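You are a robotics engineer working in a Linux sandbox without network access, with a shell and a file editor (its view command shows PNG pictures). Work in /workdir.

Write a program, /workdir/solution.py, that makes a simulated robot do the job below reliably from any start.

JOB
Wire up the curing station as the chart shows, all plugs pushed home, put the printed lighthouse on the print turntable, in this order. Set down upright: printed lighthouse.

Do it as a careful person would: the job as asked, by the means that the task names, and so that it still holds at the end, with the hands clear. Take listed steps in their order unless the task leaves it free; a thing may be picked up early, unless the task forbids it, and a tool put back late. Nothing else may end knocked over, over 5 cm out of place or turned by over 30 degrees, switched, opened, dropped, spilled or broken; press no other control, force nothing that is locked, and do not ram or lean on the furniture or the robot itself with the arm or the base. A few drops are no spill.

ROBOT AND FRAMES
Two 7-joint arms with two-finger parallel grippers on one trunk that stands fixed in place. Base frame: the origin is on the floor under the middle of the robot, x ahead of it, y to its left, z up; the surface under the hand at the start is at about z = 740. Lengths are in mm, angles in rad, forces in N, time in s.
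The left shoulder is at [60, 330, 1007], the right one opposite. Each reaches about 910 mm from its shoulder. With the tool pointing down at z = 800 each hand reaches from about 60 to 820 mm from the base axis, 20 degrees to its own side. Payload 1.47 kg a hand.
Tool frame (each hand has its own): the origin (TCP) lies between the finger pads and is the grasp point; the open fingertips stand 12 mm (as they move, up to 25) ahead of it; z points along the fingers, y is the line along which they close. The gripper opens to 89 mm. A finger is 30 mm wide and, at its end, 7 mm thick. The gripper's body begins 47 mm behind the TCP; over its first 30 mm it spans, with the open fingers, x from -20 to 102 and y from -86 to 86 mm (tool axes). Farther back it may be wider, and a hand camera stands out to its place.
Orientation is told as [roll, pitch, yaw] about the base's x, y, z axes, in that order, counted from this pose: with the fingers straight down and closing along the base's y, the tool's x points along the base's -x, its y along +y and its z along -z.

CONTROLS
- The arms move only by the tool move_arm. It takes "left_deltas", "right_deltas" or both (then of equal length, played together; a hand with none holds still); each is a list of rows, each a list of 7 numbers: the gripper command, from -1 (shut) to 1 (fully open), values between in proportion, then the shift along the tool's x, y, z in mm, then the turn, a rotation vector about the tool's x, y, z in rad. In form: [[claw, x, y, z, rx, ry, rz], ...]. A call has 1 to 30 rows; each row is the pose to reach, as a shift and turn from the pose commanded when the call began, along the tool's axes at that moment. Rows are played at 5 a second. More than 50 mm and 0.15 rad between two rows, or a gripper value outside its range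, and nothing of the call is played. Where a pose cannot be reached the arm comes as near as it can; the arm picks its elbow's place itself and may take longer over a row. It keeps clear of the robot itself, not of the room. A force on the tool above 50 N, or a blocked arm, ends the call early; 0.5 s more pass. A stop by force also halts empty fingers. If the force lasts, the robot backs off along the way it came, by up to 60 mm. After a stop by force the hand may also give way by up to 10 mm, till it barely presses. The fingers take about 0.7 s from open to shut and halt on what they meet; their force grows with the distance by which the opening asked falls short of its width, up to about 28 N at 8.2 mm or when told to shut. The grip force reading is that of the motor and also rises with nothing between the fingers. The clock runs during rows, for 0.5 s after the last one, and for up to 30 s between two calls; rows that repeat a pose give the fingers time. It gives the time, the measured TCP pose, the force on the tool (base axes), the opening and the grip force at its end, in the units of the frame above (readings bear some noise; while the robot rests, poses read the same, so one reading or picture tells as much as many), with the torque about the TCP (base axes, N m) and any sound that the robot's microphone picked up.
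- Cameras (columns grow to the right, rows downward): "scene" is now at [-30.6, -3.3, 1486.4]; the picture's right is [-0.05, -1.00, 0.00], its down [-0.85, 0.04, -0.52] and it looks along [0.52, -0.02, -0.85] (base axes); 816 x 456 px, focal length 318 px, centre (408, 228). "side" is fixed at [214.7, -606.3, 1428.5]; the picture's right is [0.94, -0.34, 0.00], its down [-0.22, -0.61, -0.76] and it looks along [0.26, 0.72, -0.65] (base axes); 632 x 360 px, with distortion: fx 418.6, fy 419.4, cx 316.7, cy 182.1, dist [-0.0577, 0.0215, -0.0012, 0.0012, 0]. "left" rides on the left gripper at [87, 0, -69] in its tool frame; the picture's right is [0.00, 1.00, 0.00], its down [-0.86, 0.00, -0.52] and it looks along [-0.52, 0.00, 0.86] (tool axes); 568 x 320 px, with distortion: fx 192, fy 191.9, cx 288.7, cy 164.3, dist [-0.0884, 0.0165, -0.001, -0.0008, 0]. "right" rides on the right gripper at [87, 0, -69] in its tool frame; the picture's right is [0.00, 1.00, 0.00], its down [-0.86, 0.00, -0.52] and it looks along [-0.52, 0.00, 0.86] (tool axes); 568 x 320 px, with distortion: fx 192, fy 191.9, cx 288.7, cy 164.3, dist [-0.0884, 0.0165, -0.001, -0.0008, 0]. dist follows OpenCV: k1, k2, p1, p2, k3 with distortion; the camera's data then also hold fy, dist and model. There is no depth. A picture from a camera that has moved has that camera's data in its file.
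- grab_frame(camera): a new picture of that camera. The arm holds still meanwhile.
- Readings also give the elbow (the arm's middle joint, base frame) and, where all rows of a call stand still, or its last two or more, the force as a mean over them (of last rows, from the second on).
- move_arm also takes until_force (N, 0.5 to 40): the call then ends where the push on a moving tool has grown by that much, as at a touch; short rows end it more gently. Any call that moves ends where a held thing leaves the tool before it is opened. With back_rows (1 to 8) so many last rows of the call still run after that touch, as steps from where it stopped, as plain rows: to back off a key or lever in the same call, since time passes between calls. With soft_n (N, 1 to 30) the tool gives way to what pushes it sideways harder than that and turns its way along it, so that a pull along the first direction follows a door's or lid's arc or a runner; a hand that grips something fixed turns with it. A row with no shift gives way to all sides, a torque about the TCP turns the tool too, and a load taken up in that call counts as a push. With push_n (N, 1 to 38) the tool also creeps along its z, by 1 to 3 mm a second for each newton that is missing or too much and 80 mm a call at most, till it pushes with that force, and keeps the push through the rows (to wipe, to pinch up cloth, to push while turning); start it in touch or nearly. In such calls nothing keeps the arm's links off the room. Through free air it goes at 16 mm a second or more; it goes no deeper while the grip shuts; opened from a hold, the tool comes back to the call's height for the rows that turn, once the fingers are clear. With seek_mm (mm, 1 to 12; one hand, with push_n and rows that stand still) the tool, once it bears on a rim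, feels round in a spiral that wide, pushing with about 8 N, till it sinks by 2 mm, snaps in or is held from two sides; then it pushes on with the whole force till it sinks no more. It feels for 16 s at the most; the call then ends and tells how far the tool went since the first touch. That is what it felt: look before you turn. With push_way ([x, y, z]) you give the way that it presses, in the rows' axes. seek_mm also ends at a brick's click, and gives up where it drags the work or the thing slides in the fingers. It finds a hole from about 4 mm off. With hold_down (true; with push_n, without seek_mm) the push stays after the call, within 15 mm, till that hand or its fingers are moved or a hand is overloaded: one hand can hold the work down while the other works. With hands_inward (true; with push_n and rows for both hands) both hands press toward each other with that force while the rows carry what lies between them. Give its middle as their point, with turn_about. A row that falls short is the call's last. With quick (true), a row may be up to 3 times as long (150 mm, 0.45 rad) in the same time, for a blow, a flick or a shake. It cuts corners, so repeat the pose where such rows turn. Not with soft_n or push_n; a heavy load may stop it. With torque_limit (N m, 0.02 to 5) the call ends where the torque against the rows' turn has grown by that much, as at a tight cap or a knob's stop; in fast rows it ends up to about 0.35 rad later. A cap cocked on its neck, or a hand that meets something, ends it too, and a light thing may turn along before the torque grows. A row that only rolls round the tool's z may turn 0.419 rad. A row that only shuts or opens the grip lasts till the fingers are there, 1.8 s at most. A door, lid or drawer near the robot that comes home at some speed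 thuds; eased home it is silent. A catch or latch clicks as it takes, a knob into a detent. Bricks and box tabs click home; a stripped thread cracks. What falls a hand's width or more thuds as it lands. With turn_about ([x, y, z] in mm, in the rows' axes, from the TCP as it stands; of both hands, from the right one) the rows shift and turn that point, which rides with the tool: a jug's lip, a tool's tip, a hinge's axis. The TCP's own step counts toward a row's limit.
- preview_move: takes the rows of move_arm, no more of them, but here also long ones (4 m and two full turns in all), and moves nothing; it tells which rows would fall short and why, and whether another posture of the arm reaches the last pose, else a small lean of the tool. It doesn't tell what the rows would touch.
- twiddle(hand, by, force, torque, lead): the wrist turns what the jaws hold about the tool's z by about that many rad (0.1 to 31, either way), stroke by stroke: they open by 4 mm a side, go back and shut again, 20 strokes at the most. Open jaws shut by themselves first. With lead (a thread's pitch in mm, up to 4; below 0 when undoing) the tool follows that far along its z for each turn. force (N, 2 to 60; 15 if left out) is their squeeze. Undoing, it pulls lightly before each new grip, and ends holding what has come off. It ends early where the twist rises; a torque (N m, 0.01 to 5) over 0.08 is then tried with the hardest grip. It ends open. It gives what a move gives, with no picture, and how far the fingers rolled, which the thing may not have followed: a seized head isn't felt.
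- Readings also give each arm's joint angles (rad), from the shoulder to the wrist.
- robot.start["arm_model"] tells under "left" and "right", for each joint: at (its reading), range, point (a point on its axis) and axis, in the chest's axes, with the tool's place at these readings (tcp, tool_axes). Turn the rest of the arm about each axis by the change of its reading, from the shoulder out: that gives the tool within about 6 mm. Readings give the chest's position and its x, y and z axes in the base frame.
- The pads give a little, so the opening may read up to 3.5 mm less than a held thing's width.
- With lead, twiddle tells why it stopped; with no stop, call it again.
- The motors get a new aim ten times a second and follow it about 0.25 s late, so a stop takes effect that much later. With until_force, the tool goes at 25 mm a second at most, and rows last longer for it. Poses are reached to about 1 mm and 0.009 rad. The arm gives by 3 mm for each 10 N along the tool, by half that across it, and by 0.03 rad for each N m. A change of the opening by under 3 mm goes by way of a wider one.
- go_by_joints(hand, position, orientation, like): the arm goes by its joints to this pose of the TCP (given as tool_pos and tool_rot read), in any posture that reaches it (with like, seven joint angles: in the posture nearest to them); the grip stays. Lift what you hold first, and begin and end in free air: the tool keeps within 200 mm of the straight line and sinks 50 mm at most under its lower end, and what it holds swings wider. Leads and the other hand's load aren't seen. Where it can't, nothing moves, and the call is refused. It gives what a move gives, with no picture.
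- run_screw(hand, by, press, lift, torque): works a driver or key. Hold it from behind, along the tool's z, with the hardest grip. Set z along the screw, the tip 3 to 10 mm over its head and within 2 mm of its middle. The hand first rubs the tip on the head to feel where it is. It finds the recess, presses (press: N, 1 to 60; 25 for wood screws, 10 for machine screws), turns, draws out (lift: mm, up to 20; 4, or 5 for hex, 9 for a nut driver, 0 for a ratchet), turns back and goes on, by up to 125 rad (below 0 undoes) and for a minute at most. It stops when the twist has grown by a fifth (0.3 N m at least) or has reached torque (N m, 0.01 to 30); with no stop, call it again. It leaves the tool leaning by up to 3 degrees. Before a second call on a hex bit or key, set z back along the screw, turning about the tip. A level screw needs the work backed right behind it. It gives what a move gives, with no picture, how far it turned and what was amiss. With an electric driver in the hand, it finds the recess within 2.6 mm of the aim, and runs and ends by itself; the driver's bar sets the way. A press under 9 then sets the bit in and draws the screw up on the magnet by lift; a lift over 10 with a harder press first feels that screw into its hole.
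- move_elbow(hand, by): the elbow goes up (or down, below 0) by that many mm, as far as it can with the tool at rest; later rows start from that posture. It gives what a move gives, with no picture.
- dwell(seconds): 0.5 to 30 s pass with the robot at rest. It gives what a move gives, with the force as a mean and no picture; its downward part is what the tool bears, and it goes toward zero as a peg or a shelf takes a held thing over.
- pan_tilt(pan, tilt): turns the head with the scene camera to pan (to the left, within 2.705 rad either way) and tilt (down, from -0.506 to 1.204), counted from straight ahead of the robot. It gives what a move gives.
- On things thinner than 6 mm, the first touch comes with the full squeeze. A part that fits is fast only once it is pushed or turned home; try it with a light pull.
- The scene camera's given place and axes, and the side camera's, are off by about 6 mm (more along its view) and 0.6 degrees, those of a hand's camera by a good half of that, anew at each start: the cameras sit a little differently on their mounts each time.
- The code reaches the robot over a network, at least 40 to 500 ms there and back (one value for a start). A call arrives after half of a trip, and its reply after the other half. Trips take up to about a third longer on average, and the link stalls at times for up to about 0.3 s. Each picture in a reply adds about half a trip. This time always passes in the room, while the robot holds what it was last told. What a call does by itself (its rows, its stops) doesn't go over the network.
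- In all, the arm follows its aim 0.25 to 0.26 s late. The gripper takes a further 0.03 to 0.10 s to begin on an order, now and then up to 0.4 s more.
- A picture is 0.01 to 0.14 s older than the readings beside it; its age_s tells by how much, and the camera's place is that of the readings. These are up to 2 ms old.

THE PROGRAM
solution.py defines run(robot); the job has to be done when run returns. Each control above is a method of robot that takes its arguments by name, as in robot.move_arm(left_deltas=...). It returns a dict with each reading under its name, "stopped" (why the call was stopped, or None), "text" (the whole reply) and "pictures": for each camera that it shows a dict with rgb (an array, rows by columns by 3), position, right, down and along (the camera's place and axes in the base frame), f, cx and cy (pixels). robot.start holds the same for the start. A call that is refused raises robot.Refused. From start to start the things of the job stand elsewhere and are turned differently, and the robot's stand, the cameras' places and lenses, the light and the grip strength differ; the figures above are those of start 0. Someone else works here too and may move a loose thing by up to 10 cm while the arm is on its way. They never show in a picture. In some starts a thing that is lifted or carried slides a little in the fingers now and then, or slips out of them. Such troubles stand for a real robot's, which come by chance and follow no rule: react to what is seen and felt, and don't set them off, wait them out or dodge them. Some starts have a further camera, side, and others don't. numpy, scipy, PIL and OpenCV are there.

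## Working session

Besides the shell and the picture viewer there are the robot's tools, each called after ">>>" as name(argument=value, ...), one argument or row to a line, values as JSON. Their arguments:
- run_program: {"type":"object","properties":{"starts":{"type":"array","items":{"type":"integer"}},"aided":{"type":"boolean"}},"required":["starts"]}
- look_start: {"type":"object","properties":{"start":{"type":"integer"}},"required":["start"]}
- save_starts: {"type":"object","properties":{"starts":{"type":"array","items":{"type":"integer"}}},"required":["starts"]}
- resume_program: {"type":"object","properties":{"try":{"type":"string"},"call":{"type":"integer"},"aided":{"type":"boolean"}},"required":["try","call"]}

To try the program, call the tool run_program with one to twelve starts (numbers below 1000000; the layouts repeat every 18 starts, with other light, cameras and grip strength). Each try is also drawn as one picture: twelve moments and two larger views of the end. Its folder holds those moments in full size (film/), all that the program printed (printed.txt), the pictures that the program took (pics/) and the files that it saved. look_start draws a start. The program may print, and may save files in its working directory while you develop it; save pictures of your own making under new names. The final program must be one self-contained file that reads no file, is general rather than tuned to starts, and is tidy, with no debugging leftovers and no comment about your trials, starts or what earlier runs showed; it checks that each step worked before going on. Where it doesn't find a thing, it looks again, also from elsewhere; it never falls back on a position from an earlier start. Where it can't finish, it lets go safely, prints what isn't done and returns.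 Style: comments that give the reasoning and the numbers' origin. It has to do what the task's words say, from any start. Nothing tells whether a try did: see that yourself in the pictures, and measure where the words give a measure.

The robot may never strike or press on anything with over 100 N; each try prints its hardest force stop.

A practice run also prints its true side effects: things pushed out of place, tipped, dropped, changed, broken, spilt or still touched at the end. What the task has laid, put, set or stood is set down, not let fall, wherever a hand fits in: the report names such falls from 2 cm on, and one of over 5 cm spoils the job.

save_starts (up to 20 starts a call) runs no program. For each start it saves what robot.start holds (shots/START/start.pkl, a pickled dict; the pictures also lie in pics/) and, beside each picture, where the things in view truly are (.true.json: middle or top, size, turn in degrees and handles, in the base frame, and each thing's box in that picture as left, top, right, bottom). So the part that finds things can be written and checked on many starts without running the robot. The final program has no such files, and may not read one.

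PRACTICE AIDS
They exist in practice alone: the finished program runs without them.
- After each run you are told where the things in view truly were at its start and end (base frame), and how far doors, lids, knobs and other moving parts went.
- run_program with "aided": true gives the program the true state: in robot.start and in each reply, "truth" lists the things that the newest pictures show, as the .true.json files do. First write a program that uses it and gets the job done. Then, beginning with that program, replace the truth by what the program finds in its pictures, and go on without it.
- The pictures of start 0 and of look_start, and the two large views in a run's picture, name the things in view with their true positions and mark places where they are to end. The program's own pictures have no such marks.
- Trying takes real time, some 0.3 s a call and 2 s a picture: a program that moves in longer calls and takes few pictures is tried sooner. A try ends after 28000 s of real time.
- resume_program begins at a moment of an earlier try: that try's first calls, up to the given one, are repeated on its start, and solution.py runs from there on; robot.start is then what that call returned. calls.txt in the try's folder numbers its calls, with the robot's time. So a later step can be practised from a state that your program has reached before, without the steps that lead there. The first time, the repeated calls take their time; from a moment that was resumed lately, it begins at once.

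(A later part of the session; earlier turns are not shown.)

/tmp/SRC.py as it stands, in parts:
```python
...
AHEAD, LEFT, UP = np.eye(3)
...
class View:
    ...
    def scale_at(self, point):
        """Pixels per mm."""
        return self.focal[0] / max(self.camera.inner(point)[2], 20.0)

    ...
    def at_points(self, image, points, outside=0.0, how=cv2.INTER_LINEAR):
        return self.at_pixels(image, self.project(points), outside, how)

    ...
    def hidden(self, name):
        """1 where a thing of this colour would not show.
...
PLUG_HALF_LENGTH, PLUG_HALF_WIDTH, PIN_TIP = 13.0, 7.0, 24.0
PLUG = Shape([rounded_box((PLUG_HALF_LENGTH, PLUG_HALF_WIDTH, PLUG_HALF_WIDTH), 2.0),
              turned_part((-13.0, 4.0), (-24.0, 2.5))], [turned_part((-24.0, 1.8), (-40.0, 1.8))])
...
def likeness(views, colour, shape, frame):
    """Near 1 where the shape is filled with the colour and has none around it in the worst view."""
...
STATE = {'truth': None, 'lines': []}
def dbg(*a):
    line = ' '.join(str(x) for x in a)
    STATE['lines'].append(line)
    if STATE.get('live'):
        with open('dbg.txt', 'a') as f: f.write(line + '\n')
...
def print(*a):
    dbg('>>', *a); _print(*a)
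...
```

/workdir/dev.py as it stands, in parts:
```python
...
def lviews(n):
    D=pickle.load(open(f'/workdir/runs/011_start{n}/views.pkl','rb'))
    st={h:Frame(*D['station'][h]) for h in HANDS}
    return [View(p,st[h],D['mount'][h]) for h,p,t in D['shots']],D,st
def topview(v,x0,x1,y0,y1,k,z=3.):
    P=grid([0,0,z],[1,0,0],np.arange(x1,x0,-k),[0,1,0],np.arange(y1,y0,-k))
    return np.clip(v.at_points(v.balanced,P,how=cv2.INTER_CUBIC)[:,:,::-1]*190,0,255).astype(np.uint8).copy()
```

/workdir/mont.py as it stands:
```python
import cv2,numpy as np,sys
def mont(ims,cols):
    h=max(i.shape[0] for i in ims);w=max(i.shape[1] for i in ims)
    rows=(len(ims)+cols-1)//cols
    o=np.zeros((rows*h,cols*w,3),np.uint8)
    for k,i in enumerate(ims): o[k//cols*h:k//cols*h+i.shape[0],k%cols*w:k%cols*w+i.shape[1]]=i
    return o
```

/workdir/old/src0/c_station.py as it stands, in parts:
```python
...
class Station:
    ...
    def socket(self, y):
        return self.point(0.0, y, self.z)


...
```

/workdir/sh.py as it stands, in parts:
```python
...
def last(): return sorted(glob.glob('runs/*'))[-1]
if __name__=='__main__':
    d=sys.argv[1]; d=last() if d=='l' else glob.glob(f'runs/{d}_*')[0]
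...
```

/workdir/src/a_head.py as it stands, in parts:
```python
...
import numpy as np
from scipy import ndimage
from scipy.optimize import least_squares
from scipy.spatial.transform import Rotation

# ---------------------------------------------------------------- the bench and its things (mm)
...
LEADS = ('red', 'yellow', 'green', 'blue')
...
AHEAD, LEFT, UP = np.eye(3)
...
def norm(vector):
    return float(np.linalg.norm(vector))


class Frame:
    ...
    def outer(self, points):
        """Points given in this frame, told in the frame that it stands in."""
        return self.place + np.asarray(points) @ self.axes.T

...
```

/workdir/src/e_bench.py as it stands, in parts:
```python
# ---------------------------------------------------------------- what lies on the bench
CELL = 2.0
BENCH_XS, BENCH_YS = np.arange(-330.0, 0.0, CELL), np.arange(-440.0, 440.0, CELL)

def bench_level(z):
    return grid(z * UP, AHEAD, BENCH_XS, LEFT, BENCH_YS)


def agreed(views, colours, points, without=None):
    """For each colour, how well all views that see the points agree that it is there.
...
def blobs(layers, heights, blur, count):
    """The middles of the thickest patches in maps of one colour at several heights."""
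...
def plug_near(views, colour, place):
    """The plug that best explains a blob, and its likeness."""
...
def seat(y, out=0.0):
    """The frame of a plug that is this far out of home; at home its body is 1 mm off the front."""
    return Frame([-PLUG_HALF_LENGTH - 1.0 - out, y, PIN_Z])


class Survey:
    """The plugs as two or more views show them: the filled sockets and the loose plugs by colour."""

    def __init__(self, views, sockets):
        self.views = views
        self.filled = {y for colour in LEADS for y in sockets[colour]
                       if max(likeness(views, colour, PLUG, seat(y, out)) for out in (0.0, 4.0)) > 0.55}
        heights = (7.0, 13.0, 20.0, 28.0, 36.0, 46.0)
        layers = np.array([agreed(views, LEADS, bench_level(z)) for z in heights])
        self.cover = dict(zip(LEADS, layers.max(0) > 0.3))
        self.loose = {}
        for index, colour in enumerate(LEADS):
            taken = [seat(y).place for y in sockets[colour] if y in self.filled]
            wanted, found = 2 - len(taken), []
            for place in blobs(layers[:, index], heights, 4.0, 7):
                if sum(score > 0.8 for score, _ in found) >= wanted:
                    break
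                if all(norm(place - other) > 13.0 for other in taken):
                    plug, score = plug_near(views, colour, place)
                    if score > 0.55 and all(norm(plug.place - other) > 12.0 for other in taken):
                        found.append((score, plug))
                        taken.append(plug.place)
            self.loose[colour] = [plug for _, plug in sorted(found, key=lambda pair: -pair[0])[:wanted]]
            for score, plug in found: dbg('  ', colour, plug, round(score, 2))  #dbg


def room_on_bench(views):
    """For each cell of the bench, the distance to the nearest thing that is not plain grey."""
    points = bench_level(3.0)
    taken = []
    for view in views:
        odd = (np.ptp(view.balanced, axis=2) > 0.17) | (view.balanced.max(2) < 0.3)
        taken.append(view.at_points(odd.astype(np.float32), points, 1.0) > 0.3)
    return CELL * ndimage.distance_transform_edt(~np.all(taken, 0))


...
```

View /workdir/v/s.png

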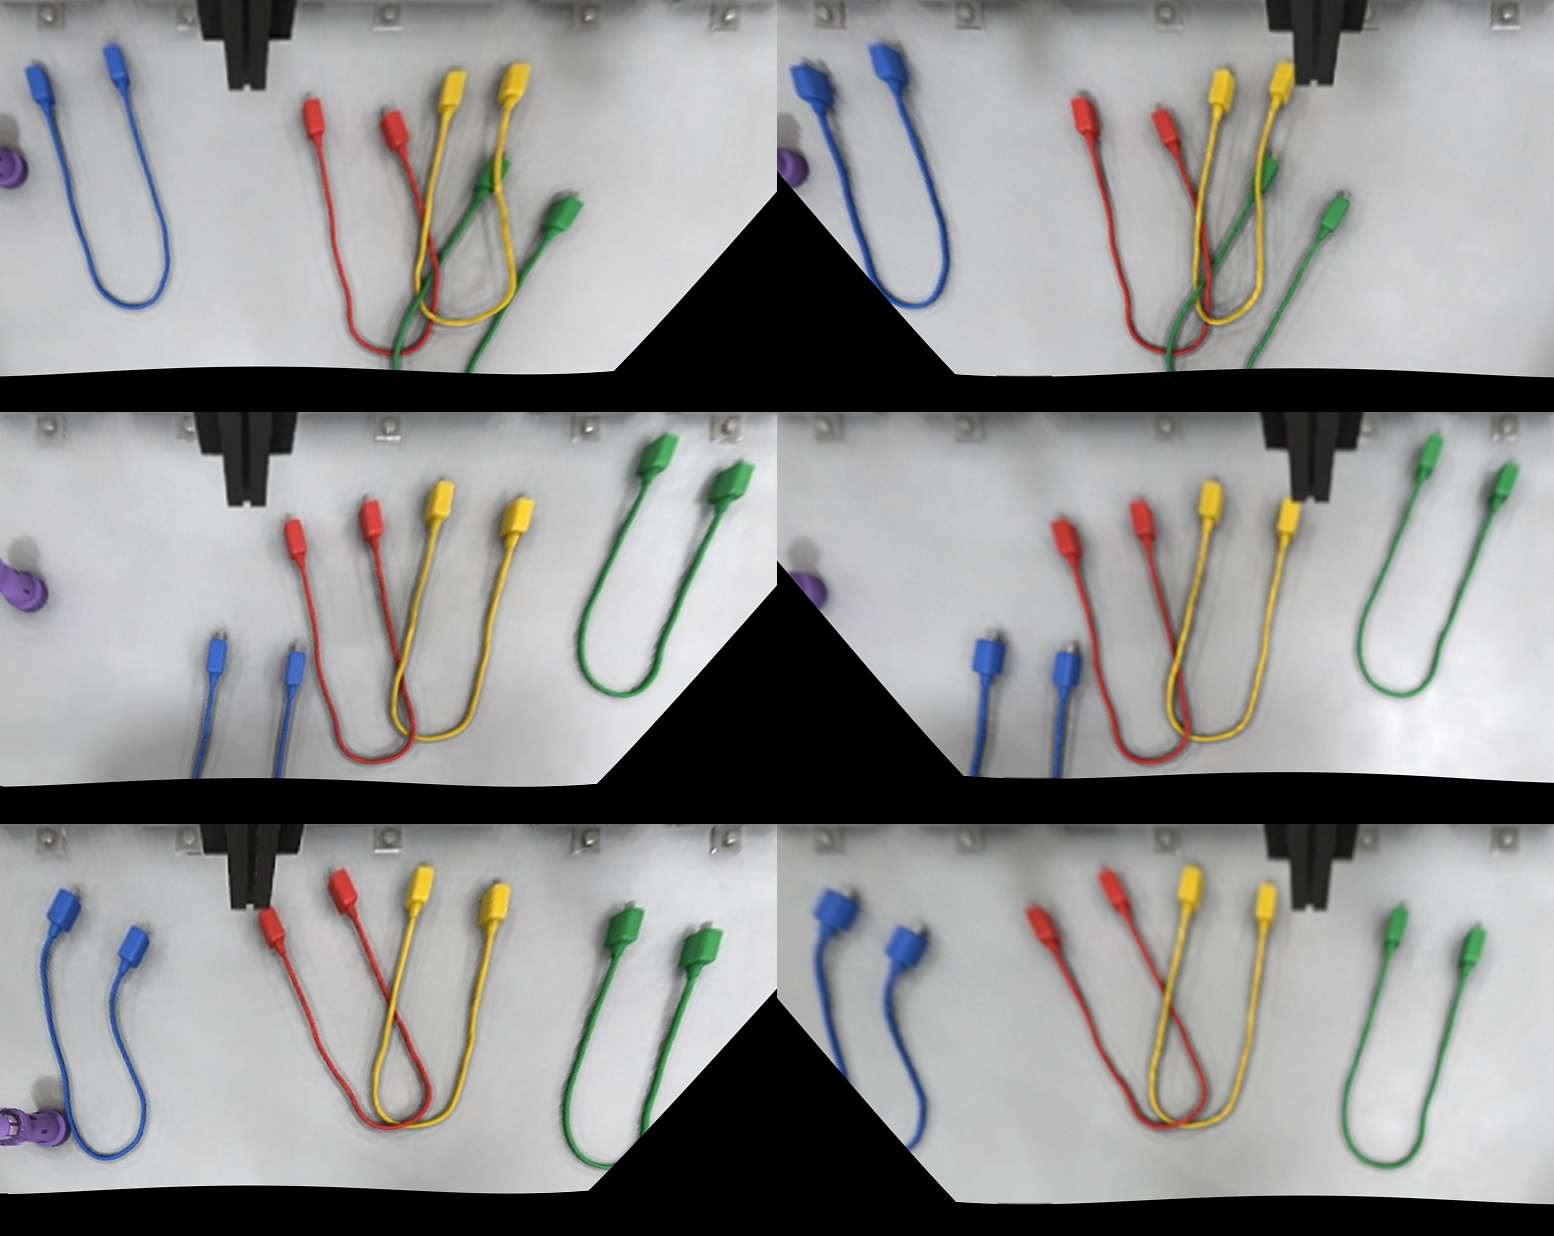

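```bash
cd /workdir; python3 - <<'E'
import re
s=open('src/a_head.py').read()
s=s.replace("from scipy import ndimage\n","from scipy import ndimage, sparse\n").replace("from scipy.optimize import least_squares\n","from scipy.optimize import least_squares\nfrom scipy.sparse.csgraph import dijkstra\n")
open('src/a_head.py','w').write(s)
s=open('src/e_bench.py').read()
a=s.index('class Survey:'); b=s.index('def room_on_bench')
s=s[:a]+s[b:]
s=s.replace("np.arange(-330.0, 0.0, CELL)","np.arange(-380.0, 0.0, CELL)")
open('src/e_bench.py','w').write(s)
E
cat > src/e_survey.py <<'E'
# ---------------------------------------------------------------- how the leads lie
# A lead's course runs from the nose of one plug to that of the other, in equal links.
LEAD_LENGTH, LINKS = 430.0, 36
PLUG_TAIL = 24.0            # from a plug's middle to the end of its strain relief

# At a crossing: how many links along each of the two courses, and +1 if the second comes from the right.
Crossings = namedtuple('Crossings', 'first second sign')


def crossings(first, second):
    """Where two courses (complex x + iy) cross, as seen from above."""
    ahead, across, apart = np.diff(first)[:, None], np.diff(second)[None], second[None, :-1] - first[:-1, None]
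    area = (ahead.conj() * across).imag + 1e-9
    s, t = (apart.conj() * across).imag / area, (apart.conj() * ahead).imag / area
    i, j = np.nonzero((s >= 0) & (s < 1) & (t >= 0) & (t < 1))
    return Crossings(i + s[i, j], j + t[i, j], np.sign(area[i, j]))


def flat(points):
    """Places on the bench as complex numbers."""
    return points[..., 0] + 1j * points[..., 1]


def along(points, links):
    """The points of a course so many links from its start."""
    return np.stack([np.interp(links, range(len(points)), column) for column in points.T], -1)


def evenly(points, count):
    lengths = np.concatenate([[0.0], np.cumsum(np.linalg.norm(np.diff(points, axis=0), axis=1))])
    return along(points, np.interp(np.linspace(0, lengths[-1], count), lengths, range(len(points))))


def cheapest_way(costs, start, end):
    """The cells (rows, columns) of the cheapest way across a map of costs."""
    cells = np.arange(costs.size).reshape(costs.shape)
    pairs = ((cells[1:], cells[:-1], 1.0), (cells[:, 1:], cells[:, :-1], 1.0),
             (cells[1:, 1:], cells[:-1, :-1], 1.41), (cells[1:, :-1], cells[:-1, 1:], 1.41))
    here, there = (np.concatenate([pair[k].ravel() for pair in pairs]) for k in (0, 1))
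    lengths = np.concatenate([np.full(pair[0].size, pair[2]) for pair in pairs])
    graph = sparse.csr_matrix((lengths * (costs.flat[here] + costs.flat[there]), (here, there)), (costs.size,) * 2)
    before = dijkstra(graph, False, cells[end], return_predecessors=True)[1]
    way = [cells[start]]
    while way[-1] != cells[end]:
        way.append(before[way[-1]])
    return np.unravel_index(way, costs.shape)


class Survey:
    """What two or more views show of the leads: plugs, courses, and which lies over which."""
    HEIGHTS = np.array([2.0, 7.0, 12.0, 17.0, 22.0, 27.0, 32.0, 37.0, 45.0])

    def __init__(self, views, sockets):
        self.views, self.sockets = views, sockets
        self.filled = {y for colour in LEADS for y in sockets[colour]
                       if max(likeness(views, colour, PLUG, seat(y, out)) for out in (0.0, 4.0)) > 0.55}
        layers = np.array([agreed(views, LEADS, bench_level(z)) for z in self.HEIGHTS]).swapaxes(0, 1)
        self.plugs, self.courses = {}, {}       # both from the end that belongs in the left socket
        for colour, layer in zip(LEADS, layers):
            loose = self.loose_plugs(colour, layer)
            plugs = [seat(y) if y in self.filled else loose.pop() if loose else None for y in sockets[colour]]
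            if None in plugs:
                continue
            course = self.trace(colour, layer, plugs)
            # A lead is bent to a U.  It is not twisted if the plug on the U's left goes to the left socket.
            if self.filled.isdisjoint(sockets[colour]) and np.ptp([0]) + self.turning(course) < 0:
                plugs, course = plugs[::-1], course[::-1]
            self.plugs[colour], self.courses[colour] = plugs, course

    @staticmethod
    def turning(course):
        steps = np.diff(flat(course))
        return np.angle(steps[1:] / steps[:-1]).sum()

    def loose_plugs(self, colour, layers):
        taken = [seat(y).place for y in self.sockets[colour] if y in self.filled]
        wanted, found = 2 - len(taken), []
        for place in blobs(layers[1:], self.HEIGHTS[1:], 4.0, 7):
            if sum(score > 0.8 for score, _ in found) >= wanted:
                break
            if all(norm(place - other) > 13.0 for other in taken):
                plug, score = plug_near(self.views, colour, place)
                if score > 0.55 and all(norm(plug.place - other) > 12.0 for other in taken):
                    found.append((score, plug))
                    taken.append(plug.place)
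        for score, plug in found: dbg('  ', colour, plug, round(score, 2))  #dbg
        return [plug for _, plug in sorted(found, key=lambda pair: -pair[0])[:wanted]]

    def trace(self, colour, layers, plugs):
        """A lead's course: the way from plug to plug that leaves its colour the least."""
        # Where the views cannot tell the height, the lowest is taken.
        layers = np.minimum(layers, 0.9) - 0.005 * self.HEIGHTS[:, None, None]
        ground = bench_level(2.0)
        covered = np.min([view.at_points(view.hidden(colour), ground, 1.0) for view in self.views], 0)
        unseen = np.min([view.at_points(np.zeros_like(view.hidden(colour)), ground, 1.0) for view in self.views], 0)
        gaps = np.where((unseen > 0.5) | (ground[..., 0] < BENCH_EDGE), 0.3, 3.0 - 2.0 * covered)
        shown = layers.max(0).clip(0, 1)
        costs = 0.1 * (1.1 - shown) + gaps * np.clip((0.35 - shown) / 0.25, 0, 1)
        tails = [plug.outer([-PLUG_TAIL - 4.0, 0.0, 0.0]) for plug in plugs]
        cells = cheapest_way(costs, *[(np.abs(BENCH_XS - x).argmin(), np.abs(BENCH_YS - y).argmin()) for x, y, _ in tails])
        cable, seen = ground[cells], shown[cells] > 0.3
        seen[[0, -1]] = True
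        heights = self.HEIGHTS[layers.argmax(0)[cells]]
        heights[[0, -1]] = tails[0][2], tails[1][2]
        cable[:, 2] = ndimage.median_filter(np.interp(range(len(seen)), np.flatnonzero(seen), heights[seen]), 7, mode='nearest')
        noses = [plug.outer([[PLUG_HALF_LENGTH, 0.0, 0.0], [-PLUG_TAIL, 0.0, 0.0]]) for plug in plugs]
        cable = ndimage.gaussian_filter1d(cable, 2.0, 0, mode='nearest')
        return evenly(np.concatenate([noses[0], cable, noses[1][::-1]]), LINKS + 1)

    def broken(self, colour, link, reach, other):
        """How clearly the views show the other colour breaking this lead's line near a link."""
        points = along(self.courses[colour], np.clip(link + np.linspace(-reach, reach, 25), 0, LINKS))
        side = np.cross(UP, np.gradient(points, axis=0))
        side /= np.linalg.norm(side, axis=1, keepdims=True) + 1e-9
        strip = points[:, None] + np.arange(-3.5, 3.6, 0.7)[:, None] * side[:, None]
        total = weights = 1e-9
        for view in self.views:
            own, foreign = (view.at_points(view.colour(name), strip).max(1) for name in (colour, other))
            weight = view.scale_at(points[12]) ** 2 * min(own.max(), foreign.max(), 0.5)
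            total += weight * np.max((1 - own / (own.max() + 1e-9)) * np.clip(foreign / 0.3, 0, 1))
            weights += weight
        return total / weights

    def first_on_top(self, first, second):
        """The crossings of two leads, and for each whether the first lead is the upper one."""
        met = crossings(flat(self.courses[first]), flat(self.courses[second]))
        tops = []
        for s, t in zip(met.first, met.second):
            # The stretch that is judged ends halfway to the next crossing of the same two.
            reach = np.clip(0.5 * np.abs(met.first[met.first != s] - s).min(initial=9.0), 0.8, 1.6)
            higher = along(self.courses[first], s)[2] - along(self.courses[second], t)[2]
            score = self.broken(second, t, reach, first) - self.broken(first, s, reach, second) + (higher / 10.0) ** 3
            dbg('      cross', first, second, along(self.courses[first], s).round(), round(higher, 1), round(score, 2))  #dbg
            tops.append(score > 0)
        return met, np.array(tops, bool)


E
sed -i 's/np.ptp(\[0\]) + self.turning/self.turning/' src/e_survey.py
sed -i 's/^CELL = 2.0$/CELL, BENCH_EDGE = 2.0, -322.0/' src/e_bench.py
cat > t.py <<'E'
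from dev import *
BGR={'red':(0,0,160),'yellow':(0,140,200),'green':(0,110,0),'blue':(160,0,0)}
def draw(S,k=1.4,box=(-380,0,-340,400)):
    ims=[topview(v,*box,k,2.) for v in S.views[:2]]
    h=int((box[3]-0)/k); im=np.concatenate([ims[0][:,:h],ims[1][:,h:]],1)
    im=(im*.55+110).astype(np.uint8)
    px=lambda p:np.round(np.stack([(box[3]-p[...,1])/k,(box[1]-p[...,0])/k],-1)).astype(np.int32)
    for c,P in S.courses.items():
        cv2.polylines(im,[px(P)],False,BGR[c],1,cv2.LINE_AA); cv2.circle(im,tuple(px(P[0])),3,BGR[c],-1)
    for a,b in itertools.combinations(S.courses,2):
        met,top=S.first_on_top(a,b)
        for s,t in zip(met.first,top):
            cv2.circle(im,tuple(px(along(S.courses[a],s))),6,BGR[a if t else b],2)
    return im
if __name__=='__main__':
  ims=[]
  for n in (0,1,3,5,6,7,8,10,11,12,13,17):
    V,D,st=lviews(n); t0=time.time(); STATE['lines']=[]
    S=Survey(V[:2],D['sockets']); t1=time.time()-t0
    im=draw(S); cv2.putText(im,str(n),(5,25),0,.9,(255,0,255),2); ims.append(im)
    print(n,round(t1,1),{c:round(np.linalg.norm(np.diff(P,axis=0),axis=1).sum()) for c,P in S.courses.items()})
    for l in STATE['lines']:
        if 'cross' in l: print(l)
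  cv2.imwrite('v/s.png',mont(ims,3))
E
python3 t.py
```

```text
0 6.2 {'red': 327, 'yellow': 459, 'green': 457, 'blue': 459}
      cross red yellow [-235.  -56.    4.] -2.9 -0.93
1 4.9 {'red': 459, 'yellow': 458, 'green': 458, 'blue': 371}
      cross red yellow [-213.   69.    2.] 0.5 0.86
      cross red yellow [-137.   34.    2.] -0.3 -0.81
3 5.2 {'red': 379, 'yellow': 462, 'green': 446, 'blue': 455}
      cross red yellow [-263.  -49.    7.] -2.6 0.93
5 5.1 {'red': 471, 'yellow': 456, 'green': 420, 'blue': 457}
      cross red blue [-243.  139.   10.] 5.0 0.54
6 5.1 {'red': 465, 'yellow': 456, 'green': 446, 'blue': 282}
      cross red blue [-151.  161.   12.] 3.5 0.14
      cross red blue [-219.  166.    3.] 1.0 0.36
      cross red blue [-240.  141.    7.] -17.2 -4.11
      cross red blue [-243.  131.    8.] -24.8 -14.49
      cross red blue [-243.  130.    9.] -25.8 -16.42
      cross red blue [-244.  126.    9.] -28.2 -21.56
      cross red blue [-242.  119.    8.] -31.7 -30.79
7 5.3 {'red': 264, 'yellow': 457, 'green': 443, 'blue': 458}
      cross red blue [-117.  159.   14.] 4.6 -0.53
      cross red blue [-161.  129.    5.] -0.1 0.0
8 5.8 {'red': 463, 'yellow': 457, 'green': 455, 'blue': 440}
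      cross red blue [-205.  178.    2.] -1.1 -0.48
      cross red blue [-282.  168.    9.] -2.6 -0.43
10 5.9 {'red': 462, 'yellow': 456, 'green': 458, 'blue': 477}
      cross red blue [-199.  160.    2.] -4.7 -0.56
      cross red blue [-256.  122.    4.] -3.2 -0.6
11 5.5 {'red': 493, 'yellow': 481, 'green': 424, 'blue': 458}
      cross red yellow [-266.  -36.    4.] -2.9 -0.75
      cross red yellow [-181.  -29.    2.] -0.0 -0.67
      cross red green [-297.   -6.   14.] 6.8 -0.55
      cross red green [-236.  -36.    4.] 1.8 0.92
      cross yellow green [-252.  -28.    2.] 0.2 -0.7
      cross yellow green [-162.  -78.    2.] -4.9 0.28
12 7.0 {'red': 459, 'yellow': 461, 'green': 457, 'blue': 287}
      cross red yellow [-273.  -17.    7.] -7.6 0.47
      cross red yellow [-218.  -10.    2.] -0.1 -0.74
13 6.3 {'red': 459, 'yellow': 463, 'green': 463, 'blue': 460}
      cross yellow green [-210. -117.    8.] 1.2 -0.49
      cross yellow green [-120. -157.    2.] -4.9 -0.62
17 5.6 {'red': 460, 'yellow': 475, 'green': 457, 'blue': 459}
      cross red yellow [-255.  -12.    7.] -16.4 -3.6
      cross red yellow [-152.   -2.    2.] -2.4 -0.86
```

View /workdir/v/s.png

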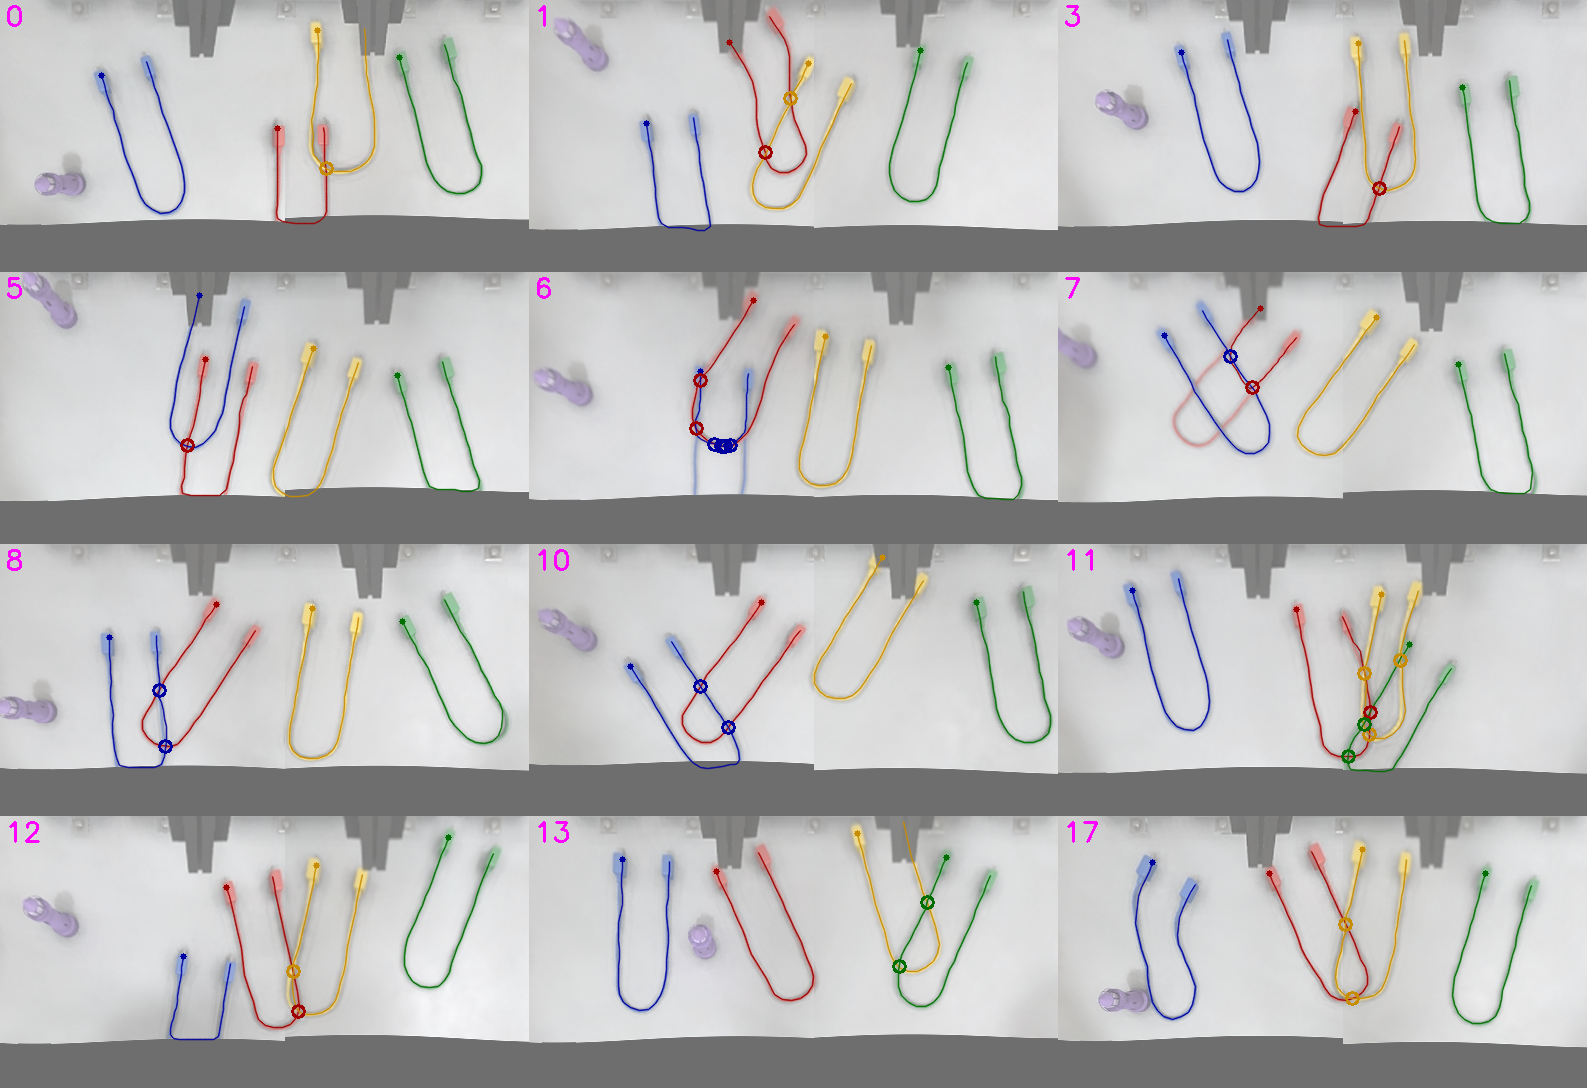

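```bash
cd /workdir; python3 - <<'E'
s=open('src/e_survey.py').read()
a=s.index('    def trace('); b=s.index('    def broken(')
s=s[:a]+'''    def trace(self, colour, plugs):
        """A lead's course.  The view that shows most of it gives its line, the others its height."""
        tails = np.array([plug.outer([-PLUG_TAIL - 4.0, 0.0, 0.0]) for plug in plugs])
        _, line, view = min(((*line_in(view, colour, tails), view) for view in self.views), key=lambda found: found[0])
        line = evenly(ndimage.gaussian_filter1d(line, 1.5, 0, mode='nearest'), 2 + len(line) // 2)
        heights = np.arange(CABLE_RADIUS, 48.0, 1.5)
        points = along_sight(view, line[:, None], heights[:, None])
        misses = [1 - np.maximum(other.at_points(other.colour(colour), points) / 0.8,
                                 0.7 * other.at_points(other.hidden(colour), points, 1.0)).clip(0, 1)
                  for other in self.views if other is not view]
        ends = [(row, np.abs(heights - tail[2]).argmin()) for row, tail in zip((0, len(line) - 1), tails)]
        # Where the views cannot tell the height, the cable is taken to sink to the bench.
        _, cells = cheapest_way(np.mean(misses, 0) + 0.5 + 0.006 * heights, *ends)
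        cable = ndimage.gaussian_filter1d(points[cells], 1.0, 0, mode='nearest')
        noses = [plug.outer([[PLUG_HALF_LENGTH, 0.0, 0.0], [-PLUG_TAIL, 0.0, 0.0]]) for plug in plugs]
        return evenly(np.concatenate([noses[0], cable, noses[1][::-1]]), LINKS + 1)

'''+s[b:]
s=s.replace('''    before = dijkstra(graph, False, cells[end], return_predecessors=True)[1]
''','''    totals, before = dijkstra(graph, False, cells[end], return_predecessors=True)
''').replace('''    return np.unravel_index(way, costs.shape)
''','''    return totals[cells[start]], np.unravel_index(way, costs.shape)


def along_sight(view, points, z):
    """The points moved along the view's lines of sight to the height z."""
    eye = view.camera.place
    return eye + (points - eye) * (z - eye[2]) / (points[..., 2:] - eye[2])


def line_in(view, colour, tails):
    """The way from tail to tail that leaves the colour the least in one view, and its cost."""
    ground = bench_level(CABLE_RADIUS) + 20.0 * AHEAD       # raised things show farther off
    shown = view.at_points(view.colour(colour), ground).clip(0, 1)
    covered, unseen = (view.at_points(gain * view.hidden(colour), ground, 1.0) for gain in (1, 0))
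    # A gap is likeliest out of the picture or over the bench's edge, then behind something else.
    gaps = np.where((unseen > 0.5) | (ground[..., 0] < BENCH_EDGE), 0.3, 3.0 - 2.0 * covered)
    ends = [np.unravel_index(np.linalg.norm(ground - end, axis=2).argmin(), shown.shape)
            for end in along_sight(view, tails, CABLE_RADIUS)]
    cost, cells = cheapest_way(0.05 * (1.1 - shown) + gaps * np.clip((0.3 - shown) / 0.2, 0, 1), *ends)
    return cost, ground[cells]
''').replace('"""The cells (rows, columns) of the cheapest way across a map of costs."""','"""The cost and the cells (rows, columns) of the cheapest way across a map of costs."""')
s=s.replace("self.trace(colour, layer, plugs)","self.trace(colour, plugs)").replace("LEAD_LENGTH, LINKS = 430.0, 36","LEAD_LENGTH, LINKS, CABLE_RADIUS = 458.0, 36, 1.8")
s=s.replace("HEIGHTS = np.array([2.0, 7.0, 12.0, 17.0, 22.0, 27.0, 32.0, 37.0, 45.0])","HEIGHTS = (7.0, 13.0, 20.0, 28.0, 36.0, 46.0)").replace("blobs(layers[1:], self.HEIGHTS[1:], 4.0, 7)","blobs(layers, self.HEIGHTS, 4.0, 7)")
open('src/e_survey.py','w').write(s)
E
python3 t.py
```

```text
0 4.8 {'red': 316, 'yellow': 455, 'green': 455, 'blue': 458}
      cross red yellow [-234.  -54.    6.] -0.1 -0.93
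1 5.4 {'red': 457, 'yellow': 456, 'green': 455, 'blue': 359}
      cross red yellow [-214.   70.    5.] 3.0 0.92
      cross red yellow [-141.   34.    2.] -3.0 -0.86
3 6.0 {'red': 367, 'yellow': 455, 'green': 445, 'blue': 454}
      cross red yellow [-263.  -49.    5.] 3.3 0.99
5 5.1 {'red': 431, 'yellow': 455, 'green': 420, 'blue': 455}
      cross red blue [-244.  140.    5.] 3.0 0.93
6 5.7 {'red': 459, 'yellow': 455, 'green': 445, 'blue': 402}
      cross red blue [-155.  161.   14.] 5.6 0.48
      cross red blue [-222.  164.    9.] 4.6 1.02
      cross red blue [-228.   98.    6.] 2.9 0.82
7 4.5 {'red': 458, 'yellow': 456, 'green': 442, 'blue': 453}
      cross red blue [-108.  166.    3.] -3.4 -0.79
      cross red blue [-160.  210.    2.] -4.5 -1.02
      cross red blue [-220.  173.    2.] -4.5 -0.96
      cross red blue [-167.  127.    5.] 3.1 0.99
8 4.1 {'red': 460, 'yellow': 456, 'green': 456, 'blue': 419}
      cross red blue [-203.  178.    2.] -3.0 -0.94
      cross red blue [-284.  171.    2.] -3.0 -0.84
10 3.9 {'red': 459, 'yellow': 455, 'green': 456, 'blue': 441}
      cross red blue [-198.  162.    2.] -3.1 -0.93
      cross red blue [-257.  122.    2.] -3.0 -0.93
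11 4.0 {'red': 458, 'yellow': 455, 'green': 419, 'blue': 456}
      cross red yellow [-269.  -36.    6.] -3.1 -0.82
      cross red yellow [-183.  -30.    6.] -1.4 -0.88
      cross red green [-299.   -5.    3.] -3.9 -0.91
      cross red green [-232.  -37.    6.] 1.5 0.94
      cross yellow green [-250.  -26.    4.] -2.3 -0.59
      cross yellow green [-157.  -81.   17.] 9.3 1.75
12 4.4 {'red': 459, 'yellow': 455, 'green': 455, 'blue': 284}
      cross red yellow [-274.  -19.    5.] 3.0 0.96
      cross red yellow [-217.  -10.    3.] -1.9 -0.86
13 3.4 {'red': 458, 'yellow': 455, 'green': 455, 'blue': 456}
      cross yellow green [-210. -117.    2.] -3.0 -0.98
      cross yellow green [-120. -157.    2.] -3.3 -0.96
17 3.9 {'red': 458, 'yellow': 455, 'green': 454, 'blue': 456}
      cross red yellow [-255.  -11.    5.] 3.0 0.85
      cross red yellow [-154.   -2.    2.] -3.2 -0.88
```

View /workdir/v/s.png

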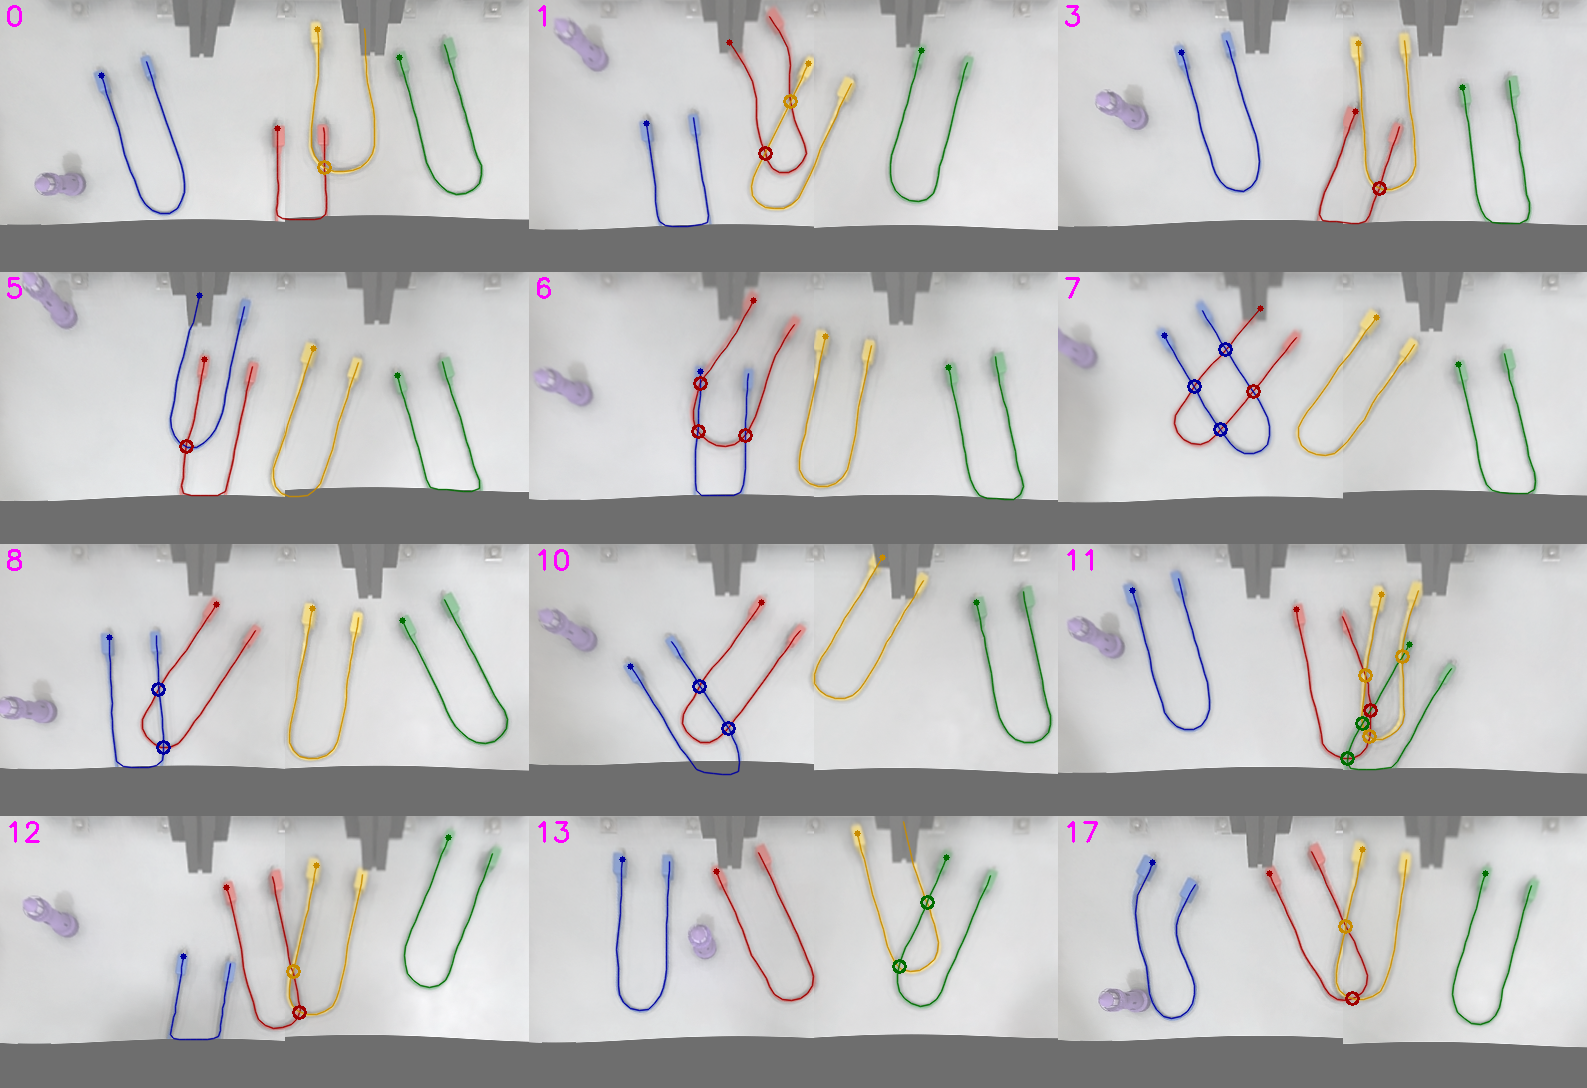

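```bash
cd /workdir; cat > t2.py <<'E'
from dev import *
S={}
for n in (0,1,3,5,6,7,8,10,11,12,13,17):
    V,D,st=lviews(n); s=Survey(V[:2],D['sockets'])
    S[n]=dict(courses=s.courses,sockets=D['sockets'],tops={(a,b):(tuple(m),t) for a,b in itertools.permutations(LEADS,2) for m,t in [s.first_on_top(a,b)]},station=D['station'])
pickle.dump(S,open('surveys.pkl','wb'))
H=[]
for n,c in ((0,'blue'),(0,'green'),(1,'green'),(3,'blue'),(8,'yellow'),(10,'yellow'),(10,'green'),(11,'blue'),(12,'green'),(13,'red'),(13,'blue')):
    h=np.unwrap(np.angle(np.diff(flat(S[n]['courses'][c])))); H.append(h-h[:3].mean())
print(np.mean(H,0).round(2)); print(np.diff(np.mean(H,0)).round(2))
E
python3 t2.py
```

```text
[-0.   -0.    0.    0.02 -0.01 -0.02 -0.03 -0.03 -0.04 -0.02  0.01  0.04  0.05  0.12  0.29  0.6   0.97  1.37  1.77  2.18  2.57  2.88  3.1   3.13  3.13  3.14  3.17  3.18
  3.16  3.16  3.17  3.15  3.15  3.14  3.14  3.14]
[ 0.    0.    0.02 -0.03 -0.01 -0.02 -0.   -0.01  0.02  0.03  0.03  0.01  0.07  0.17  0.31  0.37  0.4   0.39  0.42  0.39  0.31  0.22  0.03 -0.01  0.01  0.03  0.01 -0.02
  0.    0.02 -0.02 -0.01 -0.01 -0.    0.  ]
```

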